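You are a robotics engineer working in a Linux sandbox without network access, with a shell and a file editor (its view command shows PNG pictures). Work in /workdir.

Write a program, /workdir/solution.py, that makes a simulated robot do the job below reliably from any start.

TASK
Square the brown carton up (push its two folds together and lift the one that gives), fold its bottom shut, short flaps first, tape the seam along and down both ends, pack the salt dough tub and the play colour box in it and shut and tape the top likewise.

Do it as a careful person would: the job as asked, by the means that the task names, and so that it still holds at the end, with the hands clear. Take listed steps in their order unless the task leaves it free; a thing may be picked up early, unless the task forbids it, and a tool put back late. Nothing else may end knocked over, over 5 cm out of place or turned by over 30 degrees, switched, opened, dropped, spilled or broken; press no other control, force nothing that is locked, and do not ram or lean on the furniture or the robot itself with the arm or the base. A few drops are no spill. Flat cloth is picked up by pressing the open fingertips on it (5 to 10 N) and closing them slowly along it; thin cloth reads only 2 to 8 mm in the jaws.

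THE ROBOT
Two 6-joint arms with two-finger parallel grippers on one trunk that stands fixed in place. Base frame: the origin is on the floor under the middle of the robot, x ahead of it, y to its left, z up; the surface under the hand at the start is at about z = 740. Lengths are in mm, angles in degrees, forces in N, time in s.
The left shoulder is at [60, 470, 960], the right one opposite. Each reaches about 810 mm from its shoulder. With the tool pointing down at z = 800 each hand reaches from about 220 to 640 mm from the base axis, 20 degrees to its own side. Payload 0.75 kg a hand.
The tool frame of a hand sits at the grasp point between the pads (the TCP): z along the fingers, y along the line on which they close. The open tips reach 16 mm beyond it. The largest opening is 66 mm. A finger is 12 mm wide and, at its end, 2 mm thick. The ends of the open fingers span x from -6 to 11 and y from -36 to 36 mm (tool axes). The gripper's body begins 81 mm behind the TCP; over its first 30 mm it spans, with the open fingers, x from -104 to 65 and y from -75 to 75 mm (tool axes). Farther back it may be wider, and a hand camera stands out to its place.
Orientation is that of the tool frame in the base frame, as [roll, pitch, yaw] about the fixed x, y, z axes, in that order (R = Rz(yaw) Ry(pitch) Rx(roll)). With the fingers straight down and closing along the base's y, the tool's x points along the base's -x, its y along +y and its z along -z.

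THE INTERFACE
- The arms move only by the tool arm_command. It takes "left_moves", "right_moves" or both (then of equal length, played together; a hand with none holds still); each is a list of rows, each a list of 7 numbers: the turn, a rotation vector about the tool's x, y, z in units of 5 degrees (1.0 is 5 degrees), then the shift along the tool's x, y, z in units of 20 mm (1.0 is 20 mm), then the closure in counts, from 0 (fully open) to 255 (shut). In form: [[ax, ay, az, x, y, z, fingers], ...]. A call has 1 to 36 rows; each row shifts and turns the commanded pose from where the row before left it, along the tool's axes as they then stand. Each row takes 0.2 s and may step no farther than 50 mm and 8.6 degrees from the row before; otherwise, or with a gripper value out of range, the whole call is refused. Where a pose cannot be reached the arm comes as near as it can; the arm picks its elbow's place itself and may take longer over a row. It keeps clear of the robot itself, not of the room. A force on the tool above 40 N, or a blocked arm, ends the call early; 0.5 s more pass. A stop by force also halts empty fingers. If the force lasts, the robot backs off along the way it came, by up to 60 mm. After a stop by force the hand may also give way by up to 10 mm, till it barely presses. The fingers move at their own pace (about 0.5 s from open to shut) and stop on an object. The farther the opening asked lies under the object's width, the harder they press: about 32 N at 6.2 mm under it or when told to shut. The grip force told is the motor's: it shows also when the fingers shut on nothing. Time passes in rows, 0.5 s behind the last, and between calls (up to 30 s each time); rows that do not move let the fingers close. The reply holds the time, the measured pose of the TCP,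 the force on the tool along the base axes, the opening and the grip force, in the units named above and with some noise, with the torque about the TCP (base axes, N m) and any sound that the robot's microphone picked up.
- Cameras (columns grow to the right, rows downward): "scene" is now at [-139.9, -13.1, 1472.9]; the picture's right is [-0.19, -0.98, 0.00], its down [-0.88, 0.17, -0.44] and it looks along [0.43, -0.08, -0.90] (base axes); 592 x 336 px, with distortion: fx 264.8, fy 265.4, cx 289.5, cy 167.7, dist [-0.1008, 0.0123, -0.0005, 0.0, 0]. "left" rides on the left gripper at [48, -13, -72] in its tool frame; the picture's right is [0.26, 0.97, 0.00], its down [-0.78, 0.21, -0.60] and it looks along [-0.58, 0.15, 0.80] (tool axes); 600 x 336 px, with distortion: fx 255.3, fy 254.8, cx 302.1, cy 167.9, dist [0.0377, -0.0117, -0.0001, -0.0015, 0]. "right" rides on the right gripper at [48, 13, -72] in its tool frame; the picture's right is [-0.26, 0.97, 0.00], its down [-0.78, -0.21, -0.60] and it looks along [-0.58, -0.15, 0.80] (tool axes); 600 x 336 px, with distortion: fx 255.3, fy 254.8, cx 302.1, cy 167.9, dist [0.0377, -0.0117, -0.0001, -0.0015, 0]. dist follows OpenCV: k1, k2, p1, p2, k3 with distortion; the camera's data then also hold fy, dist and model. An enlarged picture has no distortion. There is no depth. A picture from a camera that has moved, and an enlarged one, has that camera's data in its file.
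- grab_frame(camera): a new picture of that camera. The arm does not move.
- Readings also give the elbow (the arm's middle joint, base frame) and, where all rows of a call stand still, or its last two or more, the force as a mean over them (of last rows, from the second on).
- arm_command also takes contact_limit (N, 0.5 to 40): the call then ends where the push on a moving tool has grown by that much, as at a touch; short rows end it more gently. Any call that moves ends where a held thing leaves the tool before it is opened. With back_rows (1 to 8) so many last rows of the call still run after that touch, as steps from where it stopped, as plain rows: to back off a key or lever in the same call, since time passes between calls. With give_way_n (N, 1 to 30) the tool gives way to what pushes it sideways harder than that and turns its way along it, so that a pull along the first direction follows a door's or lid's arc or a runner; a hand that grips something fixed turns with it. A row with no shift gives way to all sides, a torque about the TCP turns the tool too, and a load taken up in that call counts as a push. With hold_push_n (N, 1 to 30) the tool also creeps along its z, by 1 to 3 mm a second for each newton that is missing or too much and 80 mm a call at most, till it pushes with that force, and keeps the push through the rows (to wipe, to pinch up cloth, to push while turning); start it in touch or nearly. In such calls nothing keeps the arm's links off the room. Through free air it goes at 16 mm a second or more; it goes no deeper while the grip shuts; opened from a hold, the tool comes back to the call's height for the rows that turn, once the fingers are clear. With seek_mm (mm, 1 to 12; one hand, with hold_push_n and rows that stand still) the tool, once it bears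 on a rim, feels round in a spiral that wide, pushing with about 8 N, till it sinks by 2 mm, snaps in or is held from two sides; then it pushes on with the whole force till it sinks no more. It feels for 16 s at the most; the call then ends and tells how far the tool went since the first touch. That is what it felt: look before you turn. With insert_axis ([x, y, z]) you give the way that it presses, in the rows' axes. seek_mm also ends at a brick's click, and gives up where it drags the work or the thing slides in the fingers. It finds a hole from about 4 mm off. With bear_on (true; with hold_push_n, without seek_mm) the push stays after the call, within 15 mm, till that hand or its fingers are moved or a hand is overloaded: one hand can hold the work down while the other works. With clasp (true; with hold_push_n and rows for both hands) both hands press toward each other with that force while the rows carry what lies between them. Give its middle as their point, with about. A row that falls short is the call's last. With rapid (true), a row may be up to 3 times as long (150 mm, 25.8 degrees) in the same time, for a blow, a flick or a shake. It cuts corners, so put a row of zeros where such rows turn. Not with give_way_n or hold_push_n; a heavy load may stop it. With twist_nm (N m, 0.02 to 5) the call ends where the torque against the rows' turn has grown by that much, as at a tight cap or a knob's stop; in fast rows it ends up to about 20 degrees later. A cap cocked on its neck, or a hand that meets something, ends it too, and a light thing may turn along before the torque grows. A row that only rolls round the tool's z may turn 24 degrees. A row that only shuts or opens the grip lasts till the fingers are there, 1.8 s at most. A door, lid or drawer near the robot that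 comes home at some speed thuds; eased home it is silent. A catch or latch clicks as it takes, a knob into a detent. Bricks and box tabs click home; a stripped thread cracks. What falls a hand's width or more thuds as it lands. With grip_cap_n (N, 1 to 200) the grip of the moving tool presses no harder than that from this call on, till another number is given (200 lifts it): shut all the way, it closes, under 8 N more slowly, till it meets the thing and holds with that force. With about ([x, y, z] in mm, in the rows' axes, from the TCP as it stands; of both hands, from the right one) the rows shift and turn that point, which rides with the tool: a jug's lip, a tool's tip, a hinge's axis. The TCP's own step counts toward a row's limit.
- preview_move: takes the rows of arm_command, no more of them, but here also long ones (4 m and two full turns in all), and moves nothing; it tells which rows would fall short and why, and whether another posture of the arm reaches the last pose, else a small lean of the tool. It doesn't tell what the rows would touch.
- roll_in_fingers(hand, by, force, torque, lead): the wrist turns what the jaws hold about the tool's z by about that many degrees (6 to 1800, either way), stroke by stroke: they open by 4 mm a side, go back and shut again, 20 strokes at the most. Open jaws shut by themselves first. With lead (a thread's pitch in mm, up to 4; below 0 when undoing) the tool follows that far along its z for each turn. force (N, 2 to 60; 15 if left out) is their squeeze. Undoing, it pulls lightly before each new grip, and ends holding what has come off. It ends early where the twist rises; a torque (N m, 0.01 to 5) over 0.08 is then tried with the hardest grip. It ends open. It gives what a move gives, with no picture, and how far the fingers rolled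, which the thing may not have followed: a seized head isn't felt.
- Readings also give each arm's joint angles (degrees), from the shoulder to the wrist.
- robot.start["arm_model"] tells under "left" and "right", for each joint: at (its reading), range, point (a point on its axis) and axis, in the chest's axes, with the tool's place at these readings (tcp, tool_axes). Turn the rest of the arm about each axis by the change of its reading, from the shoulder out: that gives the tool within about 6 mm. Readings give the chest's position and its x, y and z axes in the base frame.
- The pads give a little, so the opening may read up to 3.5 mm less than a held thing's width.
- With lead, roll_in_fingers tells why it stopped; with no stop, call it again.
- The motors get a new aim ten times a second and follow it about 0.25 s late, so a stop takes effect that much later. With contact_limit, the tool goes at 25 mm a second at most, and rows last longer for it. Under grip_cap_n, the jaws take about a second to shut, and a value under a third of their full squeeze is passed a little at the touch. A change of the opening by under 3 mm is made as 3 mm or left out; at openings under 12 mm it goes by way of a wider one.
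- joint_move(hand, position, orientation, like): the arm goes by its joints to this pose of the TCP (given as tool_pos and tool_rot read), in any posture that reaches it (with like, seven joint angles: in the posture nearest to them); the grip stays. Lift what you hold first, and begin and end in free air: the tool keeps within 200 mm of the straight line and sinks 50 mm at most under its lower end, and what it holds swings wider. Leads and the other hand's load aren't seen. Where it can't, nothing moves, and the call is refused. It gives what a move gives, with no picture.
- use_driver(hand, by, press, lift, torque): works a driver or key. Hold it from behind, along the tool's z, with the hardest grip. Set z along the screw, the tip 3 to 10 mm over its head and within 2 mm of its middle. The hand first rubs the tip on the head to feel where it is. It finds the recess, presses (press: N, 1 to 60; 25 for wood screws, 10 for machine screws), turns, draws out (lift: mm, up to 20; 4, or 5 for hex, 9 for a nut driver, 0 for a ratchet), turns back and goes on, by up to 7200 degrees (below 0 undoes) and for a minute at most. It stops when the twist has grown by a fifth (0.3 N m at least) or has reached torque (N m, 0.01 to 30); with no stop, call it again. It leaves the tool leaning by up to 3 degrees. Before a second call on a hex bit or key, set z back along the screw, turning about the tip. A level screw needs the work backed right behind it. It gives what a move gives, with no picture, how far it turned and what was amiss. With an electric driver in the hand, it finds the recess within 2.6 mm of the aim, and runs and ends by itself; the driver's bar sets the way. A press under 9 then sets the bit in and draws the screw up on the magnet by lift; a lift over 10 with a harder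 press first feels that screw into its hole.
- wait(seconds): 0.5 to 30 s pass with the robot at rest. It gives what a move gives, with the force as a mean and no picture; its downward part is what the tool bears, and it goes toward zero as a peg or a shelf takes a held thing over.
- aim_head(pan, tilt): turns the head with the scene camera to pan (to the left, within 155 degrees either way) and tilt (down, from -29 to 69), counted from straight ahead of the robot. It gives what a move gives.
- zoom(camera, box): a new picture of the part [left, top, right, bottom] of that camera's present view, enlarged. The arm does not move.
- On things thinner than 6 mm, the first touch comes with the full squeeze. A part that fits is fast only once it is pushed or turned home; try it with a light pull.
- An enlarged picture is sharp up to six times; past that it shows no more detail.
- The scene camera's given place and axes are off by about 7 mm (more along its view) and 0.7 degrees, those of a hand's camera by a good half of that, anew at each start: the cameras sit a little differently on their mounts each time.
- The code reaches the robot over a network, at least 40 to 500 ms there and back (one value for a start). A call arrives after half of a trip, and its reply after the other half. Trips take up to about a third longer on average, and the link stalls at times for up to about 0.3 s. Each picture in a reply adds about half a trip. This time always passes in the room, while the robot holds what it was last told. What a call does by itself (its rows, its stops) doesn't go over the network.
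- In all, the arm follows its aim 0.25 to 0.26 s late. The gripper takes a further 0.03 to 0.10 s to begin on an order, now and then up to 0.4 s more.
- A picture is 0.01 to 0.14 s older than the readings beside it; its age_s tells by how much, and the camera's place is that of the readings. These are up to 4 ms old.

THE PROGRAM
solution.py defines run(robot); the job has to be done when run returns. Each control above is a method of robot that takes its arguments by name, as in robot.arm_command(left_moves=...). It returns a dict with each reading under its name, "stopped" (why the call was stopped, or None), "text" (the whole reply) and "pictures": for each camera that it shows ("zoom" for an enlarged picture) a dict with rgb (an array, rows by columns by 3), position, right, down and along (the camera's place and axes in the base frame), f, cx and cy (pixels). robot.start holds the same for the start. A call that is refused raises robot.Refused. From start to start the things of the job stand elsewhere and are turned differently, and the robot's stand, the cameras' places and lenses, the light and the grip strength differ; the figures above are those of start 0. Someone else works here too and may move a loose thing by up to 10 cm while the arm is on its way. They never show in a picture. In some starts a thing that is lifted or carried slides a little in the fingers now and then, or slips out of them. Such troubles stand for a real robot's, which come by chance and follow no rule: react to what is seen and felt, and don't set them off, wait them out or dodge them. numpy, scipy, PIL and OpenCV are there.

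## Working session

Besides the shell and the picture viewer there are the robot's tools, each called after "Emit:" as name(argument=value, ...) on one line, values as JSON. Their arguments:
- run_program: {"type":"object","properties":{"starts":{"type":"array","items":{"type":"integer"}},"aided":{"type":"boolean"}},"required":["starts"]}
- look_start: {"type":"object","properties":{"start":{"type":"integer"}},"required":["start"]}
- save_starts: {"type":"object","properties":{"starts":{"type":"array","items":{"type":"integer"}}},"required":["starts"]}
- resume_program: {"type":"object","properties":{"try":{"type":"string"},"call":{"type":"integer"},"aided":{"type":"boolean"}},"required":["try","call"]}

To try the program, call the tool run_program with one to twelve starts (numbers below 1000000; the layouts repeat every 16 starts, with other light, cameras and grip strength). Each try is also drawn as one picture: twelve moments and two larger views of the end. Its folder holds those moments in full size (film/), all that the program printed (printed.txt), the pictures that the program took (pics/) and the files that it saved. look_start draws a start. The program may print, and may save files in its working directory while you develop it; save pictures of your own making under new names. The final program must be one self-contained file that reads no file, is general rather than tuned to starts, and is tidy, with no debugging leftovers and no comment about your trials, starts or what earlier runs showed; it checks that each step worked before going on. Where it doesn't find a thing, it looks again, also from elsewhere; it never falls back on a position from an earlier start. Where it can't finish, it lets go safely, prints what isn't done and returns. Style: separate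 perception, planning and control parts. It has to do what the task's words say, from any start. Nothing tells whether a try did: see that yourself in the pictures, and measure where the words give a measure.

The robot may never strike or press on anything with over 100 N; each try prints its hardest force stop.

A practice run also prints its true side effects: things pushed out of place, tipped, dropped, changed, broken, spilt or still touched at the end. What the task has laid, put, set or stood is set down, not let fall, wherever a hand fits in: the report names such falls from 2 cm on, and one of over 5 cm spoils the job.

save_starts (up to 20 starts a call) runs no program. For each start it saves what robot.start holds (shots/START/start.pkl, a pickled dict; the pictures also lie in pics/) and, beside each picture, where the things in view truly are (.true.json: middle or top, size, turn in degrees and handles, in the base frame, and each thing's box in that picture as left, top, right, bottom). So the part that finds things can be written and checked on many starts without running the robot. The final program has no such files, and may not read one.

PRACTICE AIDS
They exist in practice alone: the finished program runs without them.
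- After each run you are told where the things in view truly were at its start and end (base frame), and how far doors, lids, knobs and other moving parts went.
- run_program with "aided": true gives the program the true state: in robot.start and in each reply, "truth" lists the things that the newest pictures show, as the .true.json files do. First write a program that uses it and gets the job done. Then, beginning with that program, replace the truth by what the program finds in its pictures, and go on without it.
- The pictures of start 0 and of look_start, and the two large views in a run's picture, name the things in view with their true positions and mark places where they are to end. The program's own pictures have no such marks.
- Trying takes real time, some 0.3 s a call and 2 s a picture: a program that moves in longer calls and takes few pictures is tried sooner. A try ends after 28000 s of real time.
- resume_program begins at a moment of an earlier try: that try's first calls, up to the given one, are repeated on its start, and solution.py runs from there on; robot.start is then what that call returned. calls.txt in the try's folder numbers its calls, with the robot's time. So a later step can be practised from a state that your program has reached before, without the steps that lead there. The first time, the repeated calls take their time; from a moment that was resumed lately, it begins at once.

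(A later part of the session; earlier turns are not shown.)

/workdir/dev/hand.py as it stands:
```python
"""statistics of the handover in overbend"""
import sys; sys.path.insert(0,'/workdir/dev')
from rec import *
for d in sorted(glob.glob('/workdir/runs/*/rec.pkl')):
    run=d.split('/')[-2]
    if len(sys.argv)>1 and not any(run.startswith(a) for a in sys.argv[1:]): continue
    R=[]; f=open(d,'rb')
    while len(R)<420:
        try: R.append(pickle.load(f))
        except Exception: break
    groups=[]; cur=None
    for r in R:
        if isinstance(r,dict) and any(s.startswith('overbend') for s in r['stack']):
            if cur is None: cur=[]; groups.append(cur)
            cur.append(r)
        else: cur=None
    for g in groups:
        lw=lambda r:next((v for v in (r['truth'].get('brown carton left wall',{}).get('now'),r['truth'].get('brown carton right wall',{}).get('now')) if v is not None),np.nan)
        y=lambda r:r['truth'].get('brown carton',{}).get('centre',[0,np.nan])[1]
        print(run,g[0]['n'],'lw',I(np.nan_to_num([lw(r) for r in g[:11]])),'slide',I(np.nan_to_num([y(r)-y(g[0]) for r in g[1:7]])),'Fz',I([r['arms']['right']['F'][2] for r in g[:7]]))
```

Emit:
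run_program(starts=[121,105], aided=true)

```text
start 121: the program ran to its end; ended at 317 s after 198 calls; force stops 0; side effects: none; picture: runs/145_start121/film.png
truly, at the start (base frame, mm): salt dough tub middle [347.0, 111.0, 771.0], turned 157.0 degrees; brown carton inside top [241.0, -89.0, 813.0], turned -88.0 degrees; play colour box middle [456.0, 36.0, 765.0], turned -143.0 degrees; press piston middle [478.0, 245.0, 777.0], turned 90.0 degrees; pin cap middle [373.0, 250.0, 749.0], turned 90.0 degrees; noodle die middle [278.0, 250.0, 747.0], turned 90.0 degrees; brown carton back top flap middle [372.0, -224.0, 751.0], turned to 0.0 degrees (shut 90.0, open 0.0); press barrel middle [488.0, 335.0, 775.0], turned 90.0 degrees; lever knob middle [383.0, 340.0, 757.0], turned 90.0 degrees; brown carton back wall middle [289.0, -227.0, 751.0], turned to 178.0 degrees (shut 90.0, open 0.0); star die middle [288.0, 340.0, 747.0], turned 90.0 degrees; brown carton left top flap middle [362.0, -54.0, 748.0], turned to 0.0 degrees (shut 90.0, open 0.0); brown carton front top flap middle [367.0, -84.0, 742.0], turned to 0.0 degrees (shut 90.0, open 0.0); brown carton back bottom flap middle [205.0, -230.0, 751.0], turned to 0.0 degrees (shut 90.0, open 0.0); brown carton left wall middle [282.0, -57.0, 748.0], turned to 2.0 degrees (shut 90.0, open 0.0); carton leaflet middle [645.0, -233.0, 873.0], turned -90.0 degrees
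truly, at the end (base frame, mm): brown carton middle [413.0, -77.0, 742.0], turned -88.0 degrees; salt dough tub middle [358.0, 204.0, 771.0], turned 136.0 degrees; play colour box middle [519.0, 172.0, 765.0], turned -180.0 degrees; lever knob middle [383.0, 340.0, 757.0], turned 90.0 degrees; star die middle [288.0, 340.0, 747.0], turned 90.0 degrees; press barrel middle [488.0, 335.0, 775.0], turned 90.0 degrees; pin cap middle [373.0, 250.0, 749.0], turned 90.0 degrees; noodle die middle [278.0, 250.0, 747.0], turned 90.0 degrees; press stand middle [436.0, 465.0, 837.0], turned -90.0 degrees; press piston middle [478.0, 245.0, 777.0], turned 90.0 degrees; brown carton right bottom flap middle [337.0, -180.0, 814.0], turned to 0.0 degrees (shut 90.0, open 0.0); brown carton right wall middle [417.0, -177.0, 814.0], turned to 91.5 degrees (shut 90.0, open 0.0); pivot pin middle [393.0, 595.0, 780.0], turned 90.0 degrees; red tape gun middle [442.0, -599.0, 769.0], turned 10.0 degrees; brown carton right top flap middle [497.0, -173.0, 814.0], turned to -0.0 degrees (shut 90.0, open 0.0); brown carton back bottom flap middle [329.0, -77.0, 885.0], turned to 0.0 degrees (shut 90.0, open 0.0)
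truly, parts that move: brown carton back top flap turns from 90 (shut) to 0 (open) degrees: 0 at the start, 0 to 0 on the way, 0 at the end; brown carton back wall turns from 90 (shut) to 0 (open) degrees: 178 at the start, 45 to 178 on the way, 88.5 at the end; brown carton left top flap turns from 90 (shut) to 0 (open) degrees: 0 at the start, 0 to 0 on the way, 0 at the end; brown carton front top flap turns from 90 (shut) to 0 (open) degrees: 0 at the start, 0 to 0.2 on the way, 0.2 at the end; brown carton back bottom flap turns from 90 (shut) to 0 (open) degrees: 0 at the start, 0 to 0 on the way, 0 at the end; brown carton left wall turns from 90 (shut) to 0 (open) degrees: 2 at the start, 2 to 135 on the way, 91.5 at the end; brown carton left bottom flap turns from 90 (shut) to 0 (open) degrees: 0 at the start, 0 to 0 on the way, 0 at the end; brown carton front bottom flap turns from 90 (shut) to 0 (open) degrees: 0 at the start, 0 to 1 on the way, 1 at the end

start 105: the program ran to its end; ended at 260 s after 190 calls; force stops 0; side effects: none; picture: runs/145_start105/film.png
truly, at the start (base frame, mm): brown carton middle [283.0, -87.0, 742.0], turned -88.0 degrees; salt dough tub middle [347.0, 111.0, 771.0], turned 157.0 degrees; brown carton inside top [241.0, -89.0, 813.0], turned -88.0 degrees; play colour box middle [456.0, 36.0, 765.0], turned -143.0 degrees; brown carton back top flap middle [372.0, -224.0, 751.0], turned to 0.0 degrees (shut 90.0, open 0.0); brown carton back wall middle [289.0, -227.0, 751.0], turned to 178.0 degrees (shut 90.0, open 0.0); brown carton front top flap middle [367.0, -84.0, 742.0], turned to 0.0 degrees (shut 90.0, open 0.0); brown carton left top flap middle [362.0, -54.0, 748.0],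 turned to 0.0 degrees (shut 90.0, open 0.0); pin cap middle [373.0, 250.0, 749.0], turned 90.0 degrees; noodle die middle [278.0, 250.0, 747.0], turned 90.0 degrees; brown carton left wall middle [282.0, -57.0, 748.0], turned to 2.0 degrees (shut 90.0, open 0.0); press piston middle [478.0, 245.0, 777.0], turned 90.0 degrees; brown carton back bottom flap middle [205.0, -230.0, 751.0], turned to 0.0 degrees (shut 90.0, open 0.0); carton leaflet middle [645.0, -233.0, 873.0], turned -90.0 degrees; brown carton left bottom flap middle [202.0, -60.0, 748.0], turned to 0.0 degrees (shut 90.0, open 0.0); lever knob middle [383.0, 340.0, 757.0], turned 90.0 degrees
truly, at the end (base frame, mm): brown carton middle [411.0, -75.0, 742.0], turned -89.0 degrees; salt dough tub middle [357.0, 203.0, 771.0], turned 137.0 degrees; play colour box middle [507.0, 185.0, 765.0], turned 171.0 degrees; lever knob middle [383.0, 340.0, 757.0], turned 90.0 degrees; star die middle [288.0, 340.0, 747.0], turned 90.0 degrees; press barrel middle [488.0, 335.0, 775.0], turned 90.0 degrees; pin cap middle [373.0, 250.0, 749.0], turned 90.0 degrees; noodle die middle [278.0, 250.0, 747.0], turned 90.0 degrees; press stand middle [435.0, 465.0, 837.0], turned -90.0 degrees; press piston middle [478.0, 245.0, 777.0], turned 90.0 degrees; brown carton right bottom flap middle [332.0, -176.0, 814.0], turned to -0.0 degrees (shut 90.0, open 0.0); brown carton right wall middle [412.0, -175.0, 814.0], turned to 91.4 degrees (shut 90.0, open 0.0); red tape gun middle [442.0, -599.0, 769.0], turned 10.0 degrees; pivot pin middle [393.0, 595.0, 780.0], turned 90.0 degrees; brown carton right top flap middle [492.0, -174.0, 814.0], turned to -0.0 degrees (shut 90.0, open 0.0); brown carton back bottom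 flap middle [327.0, -73.0, 885.0], turned to 0.0 degrees (shut 90.0, open 0.0)
truly, parts that move: brown carton back top flap turns from 90 (shut) to 0 (open) degrees: 0 at the start, 0 to 0 on the way, 0 at the end; brown carton back wall turns from 90 (shut) to 0 (open) degrees: 178 at the start, 45 to 178 on the way, 88.6 at the end; brown carton front top flap turns from 90 (shut) to 0 (open) degrees: 0 at the start, 0 to 0.3 on the way, 0.3 at the end; brown carton left top flap turns from 90 (shut) to 0 (open) degrees: 0 at the start, 0 to 0 on the way, 0 at the end; brown carton left wall turns from 90 (shut) to 0 (open) degrees: 2 at the start, 2 to 135 on the way, 91.4 at the end; brown carton back bottom flap turns from 90 (shut) to 0 (open) degrees: 0 at the start, 0 to 0 on the way, 0 at the end; brown carton left bottom flap turns from 90 (shut) to 0 (open) degrees: 0 at the start, 0 to 0 on the way, 0 at the end; brown carton front bottom flap turns from 90 (shut) to 0 (open) degrees: 0 at the start, 0 to 0.2 on the way, 0.2 at the end
```

```bash
cd /workdir && python3 dev/hand.py 145; python3 dev/rec.py 145_start121 140 185 lrwf | cut -c1-160 | sed -n 1,46p;  cat runs/145_start1*/printed.txt | grep -i "lift\|back"
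```

```text
145_start105 173 lw 86,86,86,97,97,97,104,113,123,132,135 slide 0,0,0,0,0,0 Fz 1,7,11,6,7,6,5
145_start121 181 lw 83,83,83,93,94,94,102,111,120,129,135 slide 0,0,0,0,0,0 Fz 1,5,12,9,9,7,7
140 lift_fold:1713 B411,-84,742,-2 L409,25,739 e5,8,0 F-7,10,6 R401,-291,752 e4,1,4 F-7,-4,2 bw178
141 lift_fold:1723 B411,-80,742,-2 L410,22,739 e6,5,0 F-5,9,5 R401,-287,752 e4,4,4 F-7,-4,3 bw178
142 lift_fold:1724 B410,-79,742,-2 L409,21,739 e5,4,0 F-3,8,3 R401,-286,753 e4,6,5 F-7,-5,4 bw178
143 lift_fold:1730 B408,-79,746,-1 t2 L406,21,739 e2,1,0 F8,-4,-3 R403,-285,767 e6,3,5 F2,-5,-6 bw178
144 lift_fold:1730 B408,-78,750,-1 t5 L406,21,739 e2,1,0 F9,-3,-3 R401,-284,781 e4,2,4 F0,-5,-6 bw178
145 lift_fold:1730 B408,-78,751,-1 t5 L406,21,739 e2,1,0 F4,5,-2 R401,-283,783 e4,2,6 F2,-6,-5 bw178
146 lift_fold:1730 B408,-78,751,-1 t5 L406,21,739 e2,1,0 F6,6,-2 R400,-283,783 e3,3,6 F1,-10,-4 bw178
147 lift_fold:1730 B406,-79,743,-1 t1 L404,20,739 e0,0,0 F8,6,-3 R401,-281,783 e3,4,6 F2,-11,-3 bw167 lw13
148 lift_fold:1730 B406,-79,742,-1 L403,20,739 e-1,0,0 F2,15,-2 R401,-281,784 e4,5,6 F4,-14,-3 bw165 lw15
149 lift_fold:1730 B404,-80,742,-1 L401,19,740 e-3,0,0 F1,11,-2 R400,-278,795 e2,4,5 F-2,-14,-3 bw160 lw20
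150 lift_fold:1730 B404,-80,742,-1 L401,19,740 e-3,0,0 F3,6,-3 R399,-269,816 e2,3,4 F1,-9,-4 bw151 lw29
151 lift_fold:1730 B404,-80,742,-1 L401,19,740 e-2,0,0 F2,4,3 R400,-251,841 e2,-1,2 F8,-3,2 bw138 lw42
152 lift_fold:1730 B404,-80,742,-1 L402,20,739 e-2,0,0 F1,4,7 R402,-223,867 e3,-2,6 F-1,-8,2 bw123 lw57
153 lift_fold:1730 B405,-80,742,0 L402,20,739 e-2,0,0 F1,2,6 R403,-183,886 e3,5,12 F-3,-7,8 bw104 lw76
154 lift_fold:1730 B405,-81,743,0 t1 L402,20,739 e-2,0,0 F0,1,6 R403,-150,891 e3,9,13 F-4,-5,11 
155 attempt:1788 B405,-81,745,0 t1 L402,20,739 e-2,0,0 F0,2,6 R404,-159,891 e3,0,3 F-5,-8,-2 bw96 lw84
156 attempt:1788 B413,-64,742,-4 L413,126,881 e1,2,-1 F8,-6,-3 R403,-130,896 e1,4,4 F-2,-5,0 bw144 lw36
157 attempt:1788 B413,-64,742,-4 L408,137,907 e1,3,-2 F8,-6,-3 R403,-130,896 e1,4,4 F-2,-5,0 bw144 lw36
158 attempt:1788 B413,-64,742,-4 L408,138,907 e1,3,-2 F8,-5,-3 R405,-139,932 e3,0,6 F0,1,-5 bw144 lw36
159 rest:1584 B413,-64,742,-4 L407,138,907 e1,3,-2 F6,-4,-3 R405,-139,932 e3,0,6 F-1,1,-5 bw144 lw36
160 rest:1585 B413,-64,742,-4 L330,343,989 e0,3,-1 F9,-2,2 R331,-399,994 e1,1,4 F6,2,1 bw144
161 rest:1587 B413,-64,742,-4 L328,342,989 e-2,2,-1 F-5,4,-3 R331,-399,994 e1,1,4 F5,1,1 bw144
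162 rest:1587 B413,-64,742,-4 L329,342,989 e0,0,0 F-5,3,-4 R332,-400,993 e2,0,3 F3,2,4 bw144
163 attempt:1775 B413,-64,742,-4 L329,342,989 e0,0,0 F-5,3,-4 R332,-400,993 e0,0,0 F3,2,4 bw144
164 lift_fold:1700 B413,-64,742,-4 L415,58,910 e1,0,0 F-8,7,1 R386,-251,908 e1,0,0 F-6,-5,-1 bw144 lw36
165 lift_fold:1701 B413,-64,742,-4 L414,47,763 e0,-1,1 F-5,5,4 R384,-251,848 e-1,0,-1 F1,0,4 bw144 lw36
166 lift_fold:1703 B413,-64,742,-4 L414,45,739 e0,-2,-23 F1,-2,0 R384,-252,846 e-1,0,-2 F-1,0,-1 bw144 lw36 STOP
167 lift_fold:1708 B413,-64,742,-4 L414,45,739 e1,7,0 F-10,11,8 R388,-244,837 e3,0,3 F-6,-5,1 bw144 lw36
168 lift_fold:1708 B413,-64,742,-4 L414,45,739 e1,6,0 F-8,9,7 R389,-245,834 e3,-1,2 F-5,-5,2 bw144 lw36
169 lift_fold:1708 B413,-64,742,-4 L415,45,739 e2,6,0 F-7,9,7 R387,-245,836 e2,-1,4 F-7,-6,1 bw144 lw36
170 lift_fold:1708 B413,-64,742,-4 L415,45,739 e2,6,0 F-6,9,6 R388,-245,833 e3,-1,2 F-6,-5,0 bw144 lw36
171 lift_fold:1713 B413,-60,742,-5 L416,42,739 e3,9,0 F-8,11,8 R390,-239,835 e3,-2,3 F-6,-5,1 bw144 lw36
172 lift_fold:1723 B413,-61,742,-5 L414,39,739 e2,6,0 F3,1,5 R389,-238,835 e3,-1,3 F-5,-5,3 bw143 lw37
173 lift_fold:1724 B412,-61,742,-4 L413,39,739 e1,6,0 F-2,7,6 R389,-238,835 e3,0,3 F-6,-9,3 bw142 lw38
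174 lift_fold:1727 B411,-59,742,-4 L411,40,739 e-2,3,0 F10,-4,-6 R390,-234,836 e4,-2,3 F-7,-9,4 bw141 lw39
175 lift_fold:1727 B411,-64,742,-2 L407,35,739 e1,6,0 F10,-2,-6 R396,-241,835 e2,1,2 F-7,-6,3 bw142 lw38
176 lift_fold:1727 B409,-73,742,1 L401,26,739 e1,6,0 F10,-2,0 R403,-249,836 e3,2,4 F-7,-5,4 bw141 lw39
177 lift_fold:1730 B409,-74,742,1 L400,25,739 e0,5,0 F6,2,-1 R404,-248,839 e4,2,5 F2,-6,0 bw140 lw40
178 lift_fold:1730 B409,-75,742,2 L398,25,739 e-2,5,0 F-2,6,6 R407,-222,864 e7,-1,9 F0,-9,4 bw125 lw55
179 lift_fold:1730 B409,-75,742,2 L398,25,739 e-2,5,0 F-1,8,9 R406,-184,884 e6,3,16 F-4,-8,10 bw107 lw73
180 lift_fold:1730 B410,-75,743,3 t1 L398,25,739 e-2,5,0 F-3,6,9 R405,-148,891 e5,10,18 F-4,-4,16 
181 overbend:1750 B409,-75,744,2 t1 L398,25,739 e-2,5,0 F-3,9,10 R404,-159,886 e2,-1,1 F-5,-8,1 bw97 lw83
182 overbend:1753 B410,-75,743,3 t1 L398,25,739 e-2,5,0 F-2,8,10 R403,-160,885 e2,-1,-1 F2,0,5 bw97 lw83
183 overbend:1756 B410,-75,743,3 t1 L398,25,739 e-2,5,0 F-2,7,9 R404,-160,885 e3,-1,-1 F2,0,12 bw97 lw83
184 overbend:1758 B409,-75,742,3 L400,52,770 e0,4,1 F7,-6,-8 R404,-133,889 e3,1,-1 F0,-6,9 bw87 lw93
185 overbend:1759 B409,-75,742,3 L398,166,940 e-2,3,1 F6,-4,-3 R404,-133,890 e3,1,0 F-2,-6,9 bw86 lw94
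```

```bash
cd /workdir && grep -n "def toppling" -A22 src/g_plan.py; grep -i "fallen\|topple\|fetch\|BACK" runs/143_start112*/printed.txt | cut -c1-220; ls runs/143_start112*/ | head -60
```

```text
345:def toppling(room, gun, home):
346-    """The shut right hand's poses that tip the gun over from its edge: onto its side plate if there is room."""
347-    def path(side, yaw, tilt):
348-        way, roll = side * gun.R[:, 2], gun(GUN_ROLL[0].mean(0))
349-        return [at(roll + out * way + rise * Z, stance(heading(gun) + yaw, tilt))
350-                for out, rise in ((-55, 150), (-55, 30), (45, 30))]
351-
352-    def merit(choice):
353-        side, _, tilt = choice
354-        fallen = upright(*(gun.p + side * 55 * gun.R[:, 2])[:2], heading(gun))
355-        space = min(room.gap(footprint(placed(fallen, GUN.body))).min() + 20, fallen.p[1] - home.p[1] + 70)
356-        return min(room.ease('right', path(*choice), 0), space, 12) - 3 * side - 0.03 * abs(tilt)
357-    return path(*max(product((-1, 1), range(0, 360, 30), (0, 20, 40)), key=merit))
358-
359-
360-def upended(place, angle):
361-    """Where the end of the gun's handle is when the gun has been swung up about its toe."""
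362-    lying = place + GUN_MIDDLE * Z
363-    return lying.turned(lying.R @ Y * angle, lying(GUN_TOE))(GUN_TAIL)
364-
365-
366-def fetching(room, gun, home):
367-    """The hand's poses that upend a fallen gun by the end of its handle, and those that lay it down at home."""
0045_carton.png
0047_gun.png
0049_tub.png
0051_box.png
0059_tub.png
0061_tub.png
0076_tub.png
0077_box.png
0079_box.png
0093_box.png
0095_carton.png
0110_carton.png
0112_tube.pkl
0112_tube.png
0113_carton.png
0151_tube.pkl
0151_tube.png
0164_carton.pkl
0164_carton.png
0188_carton.pkl
0188_carton.png
0236_carton.pkl
0236_carton.png
0238_gun.png
0240_gun.png
0253_held.png
0300_held.png
0309_gun.png
0310_carton.pkl
0310_carton.png
0312_seam.pkl
0315_near.pkl
0316_far.pkl
0320_carton.pkl
0320_carton.png
0342_carton.pkl
0342_carton.png
0369_carton.pkl
0369_carton.png
0370_seam.pkl
0371_carton.pkl
0371_carton.png
0373_carton.pkl
0373_carton.png
0374_tub.png
0375_carton.pkl
0375_carton.png
0386_carton.pkl
0386_carton.png
0388_tub.png
0394_carton.pkl
0394_carton.png
0404_carton.pkl
0404_carton.png
0405_inside.pkl
0405_inside.png
0407_carton.pkl
0407_carton.png
0408_box.png
0410_box.png
```

```bash
cd /workdir && ls runs/143_start112*/ | tail -70 | tr '\n' ' '; cat runs/143_start112*/printed.txt | cut -c1-220 | tail -60; grep -n "^GUN\|^ROLLER" -A1 src/d_things.py | head -60
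```

```text
0405_inside.png 0407_carton.pkl 0407_carton.png 0408_box.png 0410_box.png 0418_carton.pkl 0418_carton.png 0430_carton.pkl 0430_carton.png 0431_inside.pkl 0431_inside.png 0433_carton.pkl 0433_carton.png 0443_carton.pkl 0443_carton.png 0468_carton.pkl 0468_carton.png 0517_carton.pkl 0517_carton.png 0519_gun.png 0521_gun.png 0532_held.png 0588_held.png 0590_backoff.png 0598_fallen.png 0599_fallen.png 0608_fallen.png 0609_fallen.png 0618_fallen.png 0619_fallen.png 0628_fallen.png 0629_fallen.png 0638_fallen.png 0639_fallen.png 0648_fallen.png 0649_fallen.png 0658_fallen.png 0659_fallen.png 0668_fallen.png 0669_fallen.png 0687_fallen.png 0688_fallen.png 0690_gun.png 0691_carton.pkl 0691_carton.png 0693_seam.pkl 0696_near.pkl 0697_far.pkl calls.txt ck_1.txt ck_10.txt ck_11.txt ck_12.txt ck_13.txt ck_14.txt ck_2.txt ck_3.txt ck_4.txt ck_5.txt ck_6.txt ck_7.txt ck_8.txt ck_9.txt film film.png log.txt pics printed.txt rec.pkl solution.py 51:GUN_MIDDLE, GUN_WEIGHT, RED = 29.0, 4.5, ['red', 'glossy red']
52:ROLLER, ROLLER_RADIUS = vec(141.5, -50.5, 0), 12.0
53:GUN_HANDLE, GUN_TOE, GUN_CENTRE = vec(-50, -18, -5), vec(150, -18, -29), vec(15, -5, -3)
54:GUN_RED = [block((-154, -28, -16), (-31, -8, 16)), cylinder(35, 10, 35.5, 25, 28)]
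55:GUN_ROLL = [cylinder(35, 10, 52, -24, 26)]
56:GUN_TAPE = [np.vstack([cylinder(*ROLLER[:2], ROLLER_RADIUS, -24, 24), [(80, 35, -24), (80, 35, 24)]])]
57:GUN_NOSE = [block((80, -63, -29), (154, -26, 25))]
58:GUN = Thing('tape gun', placed(Pose(GUN_MIDDLE * Z), GUN_RED + GUN_ROLL + GUN_NOSE), RED,
59-            placed(Pose(GUN_MIDDLE * Z), GUN_RED), (-93, -18, 33), 360, 'right')
--
61:GUN_PLATE = [np.column_stack([[(-45, -35), (-45, 22), (60, 30), (154, -45), (141, -63)], np.full(5, -GUN_MIDDLE)])]
62:GUN_RESTS = [Pose(height * Z, about_y(-pitch) @ turn(roll * X)) for height, pitch, roll in (
63-    (GUN_MIDDLE, 0, 0), (GUN_MIDDLE, 0, 180), (46, 7, 90), (51, 18, -90), (62, 0, -90), (76, -25, -90), (86, -48, -90))]
```

```bash
cd /workdir && grep -i "fallen\|topple\|fetch\|BACK" runs/143_start112*/log.txt | cut -c1-200; python3 dev/rec.py 143_start112 586 628 rwgo | cut -c1-170
```

```text
   589 BACK OFF ('return_gun:2062', ('stopped in row 19 (right hand): the held thing left the tool; the commanded pose is now 
   T back [ 350 -113  790  131]  t90
   599 fallen (array([ 429., -476.,  791.]), 126, array([ 0.3, -1. ,  0. ])) True true [ 437. -479.  789.] y126 t90 h772
   604 topple_gun true [ 500. -440.  789.] y109 t90 h772
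   609 fallen (array([ 492., -443.,  791.]), 105, array([ 0.3, -1. ,  0. ])) True true [ 500. -440.  789.] y109 t90 h772
   614 topple_gun true [ 574. -424.  789.] y97 t90 h772
   619 fallen (array([ 566., -426.,  791.]), 91, array([ 0.3, -1. ,  0. ])) True true [ 574. -424.  789.] y97 t90 h772
   624 topple_gun true [ 493. -426.  789.] y99 t90 h772
   629 fallen (array([ 484., -429.,  791.]), 93, array([ 0.3, -1. ,  0. ])) True true [ 492. -426.  789.] y99 t90 h772
   634 topple_gun true [ 567. -426.  789.] y84 t90 h772
   639 fallen (array([ 558., -427.,  791.]), 78, array([ 0.3, -1. ,  0. ])) True true [ 567. -426.  789.] y84 t90 h772
   644 topple_gun true [ 489. -413.  789.] y93 t90 h772
   649 fallen (array([ 480., -413.,  791.]), 87, array([ 0.3, -1. ,  0. ])) True true [ 488. -413.  789.] y93 t90 h772
   654 topple_gun true [ 561. -421.  789.] y75 t90 h772
   659 fallen (array([ 553., -421.,  791.]), 69, array([ 0.3, -1. ,  0. ])) True true [ 561. -420.  789.] y75 t90 h772
   664 topple_gun true [ 430. -399.  768.] y109 t179 h766
   669 fallen (array([ 419., -397.,  769.]), 108, array([ 0.,  0., -1.])) True true [ 430. -400.  767.] y109 t176 h761
   683 fetch_gun true [ 431. -434.  769.] y3 t0 h769
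586 rest:1585 B350,-113,790,131 R200,55,1061 e2,-3,2 F-1,14,-2 o22 G226,26,1028 y-46 t90
587 show_gun:2050 B350,-113,790,131 R400,-419,945 e0,1,-5 F1,2,0 o21 G398,-450,911 y-140 t55
588 show_gun:2052 B350,-113,790,131 R400,-419,945 e0,1,-5 F1,2,0 o21 G398,-450,911 y-140 t55
589 return_gun:2062 B350,-113,790,131 R399,-421,943 e-1,-1,-7 F1,-1,0 o0 G437,-479,789 y126 t90 STOP
590 persist:1496 B350,-113,790,131 R399,-421,943 e0,0,0 F1,-1,0 o0 G437,-479,789 y126 t90
591 let_go:1622 B350,-113,790,131 R399,-421,943 e0,0,0 F1,-1,0 o14 G437,-479,789 y126 t90
592 back_off:1522 B350,-113,790,131 R399,-421,974 e0,0,1 F0,0,-6 o14 G437,-479,789 y126 t90
593 rest:1584 B350,-113,790,131 R400,-421,974 e0,0,1 F0,-1,-5 o14 G437,-479,789 y126 t90
594 rest:1585 B350,-113,790,131 R329,-401,990 e-1,-1,0 F8,0,2 o14 G437,-479,789 y126 t90
595 rest:1587 B350,-113,790,131 R329,-401,990 e-1,-1,0 F7,1,2 o14 G437,-479,789 y126 t90
596 rest:1587 B350,-113,790,131 R330,-401,989 e0,-1,-1 F2,1,0 o14 G437,-479,789 y126 t90
597 attempt:1993 B350,-113,790,131 R282,-573,1065 e-48,-172,75 F1,1,-4 o14 G437,-479,789 y126 t90
598 attempt:1994 B350,-113,790,131 R282,-573,1065 e0,0,0 F1,1,-4 o14 G437,-479,789 y126 t90
599 attempt:1994 B350,-113,790,131 R282,-573,1065 e0,0,0 F1,1,-4 o14 G437,-479,789 y126 t90
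600 attempt:1998 B350,-113,790,131 R332,-401,995 e50,171,-70 F1,-1,4 o14 G437,-479,789 y126 t90
601 topple_gun:1965 B350,-113,790,131 R361,-480,940 e-2,-1,-2 F-1,1,3 o0 G437,-479,789 y126 t90
602 topple_gun:1966 B350,-113,790,131 R362,-480,872 e0,-1,-1 F1,1,4 o0 G437,-479,789 y126 t90
603 topple_gun:1967 B350,-113,790,131 R362,-480,822 e-1,-1,0 F2,-1,4 o0 G437,-479,789 y126 t90
604 topple_gun:1968 B350,-113,790,131 R443,-422,822 e0,-2,0 F-10,-3,2 o0 G500,-440,789 y109 t90
605 rest:1584 B350,-113,790,131 R444,-421,930 e0,-1,0 F0,0,-5 o0 G500,-440,789 y109 t90
606 rest:1585 B350,-113,790,131 R330,-401,990 e0,-1,0 F8,0,1 o0 G500,-440,789 y109 t90
607 attempt:1993 B350,-113,790,131 R282,-573,1064 e-48,-173,74 F1,1,-5 o0 G500,-440,789 y109 t90
608 attempt:1994 B350,-113,790,131 R282,-573,1064 e0,0,0 F1,1,-5 o0 G500,-440,789 y109 t90
609 attempt:1994 B350,-113,790,131 R282,-573,1064 e0,0,0 F1,1,-5 o0 G500,-440,789 y109 t90
610 attempt:1998 B350,-113,790,131 R332,-401,994 e50,172,-70 F1,0,5 o0 G500,-440,789 y109 t90
611 topple_gun:1965 B350,-113,790,131 R430,-421,942 e1,1,0 F-8,0,-2 o0 G500,-440,789 y109 t90
612 topple_gun:1966 B350,-113,790,131 R429,-422,872 e0,1,0 F2,1,4 o0 G500,-440,789 y109 t90
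613 topple_gun:1967 B350,-113,790,131 R428,-422,822 e-1,0,-1 F1,2,4 o0 G500,-440,789 y109 t90
614 topple_gun:1968 B350,-113,790,131 R525,-397,823 e-1,0,1 F-11,-2,3 o0 G574,-424,789 y97 t90
615 rest:1584 B350,-113,790,131 R526,-396,931 e0,0,1 F0,-1,-4 o0 G574,-424,789 y97 t90
616 rest:1585 B350,-113,790,131 R330,-401,990 e0,-1,0 F8,1,2 o0 G574,-424,789 y97 t90
617 attempt:1993 B350,-113,790,131 R283,-571,1065 e-47,-171,75 F1,0,-5 o0 G574,-424,789 y97 t90
618 attempt:1994 B350,-113,790,131 R283,-571,1065 e0,0,0 F1,0,-5 o0 G574,-424,789 y97 t90
619 attempt:1994 B350,-113,790,131 R283,-571,1065 e0,0,0 F1,0,-5 o0 G574,-424,789 y97 t90
620 attempt:1998 B350,-113,790,131 R332,-402,995 e50,170,-70 F2,-1,4 o0 G574,-424,789 y97 t90
621 topple_gun:1965 B350,-113,790,131 R619,-389,942 e0,0,0 F-18,1,-3 o0 G574,-424,789 y97 t90
622 topple_gun:1966 B350,-113,790,131 R618,-389,870 e-1,0,-2 F-2,0,2 o0 G574,-424,789 y97 t90
623 topple_gun:1967 B350,-113,790,131 R620,-389,822 e0,0,0 F2,0,3 o0 G574,-424,789 y97 t90
624 topple_gun:1968 B350,-113,790,131 R521,-391,824 e2,-1,2 F13,1,-3 o0 G493,-426,789 y99 t90
625 rest:1584 B350,-113,790,131 R519,-391,930 e0,-1,0 F0,1,-6 o0 G492,-426,789 y99 t90
626 rest:1585 B350,-113,790,131 R329,-400,990 e-1,0,0 F8,1,2 o0 G492,-426,789 y99 t90
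627 attempt:1993 B350,-113,790,131 R282,-572,1064 e-48,-172,74 F0,1,-6 o0 G492,-426,789 y99 t90
628 attempt:1994 B350,-113,790,131 R282,-572,1064 e0,0,0 F0,1,-6 o0 G492,-426,789 y99 t90
```

View /workdir/runs/143_start112/0599_fallen.png

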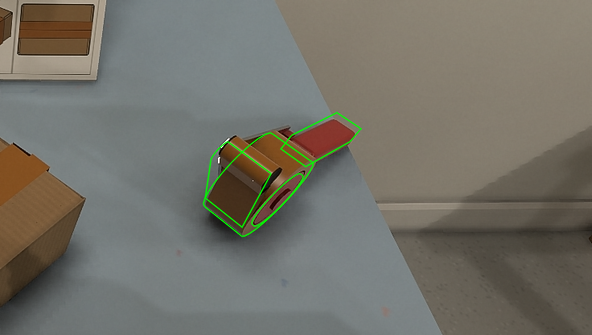

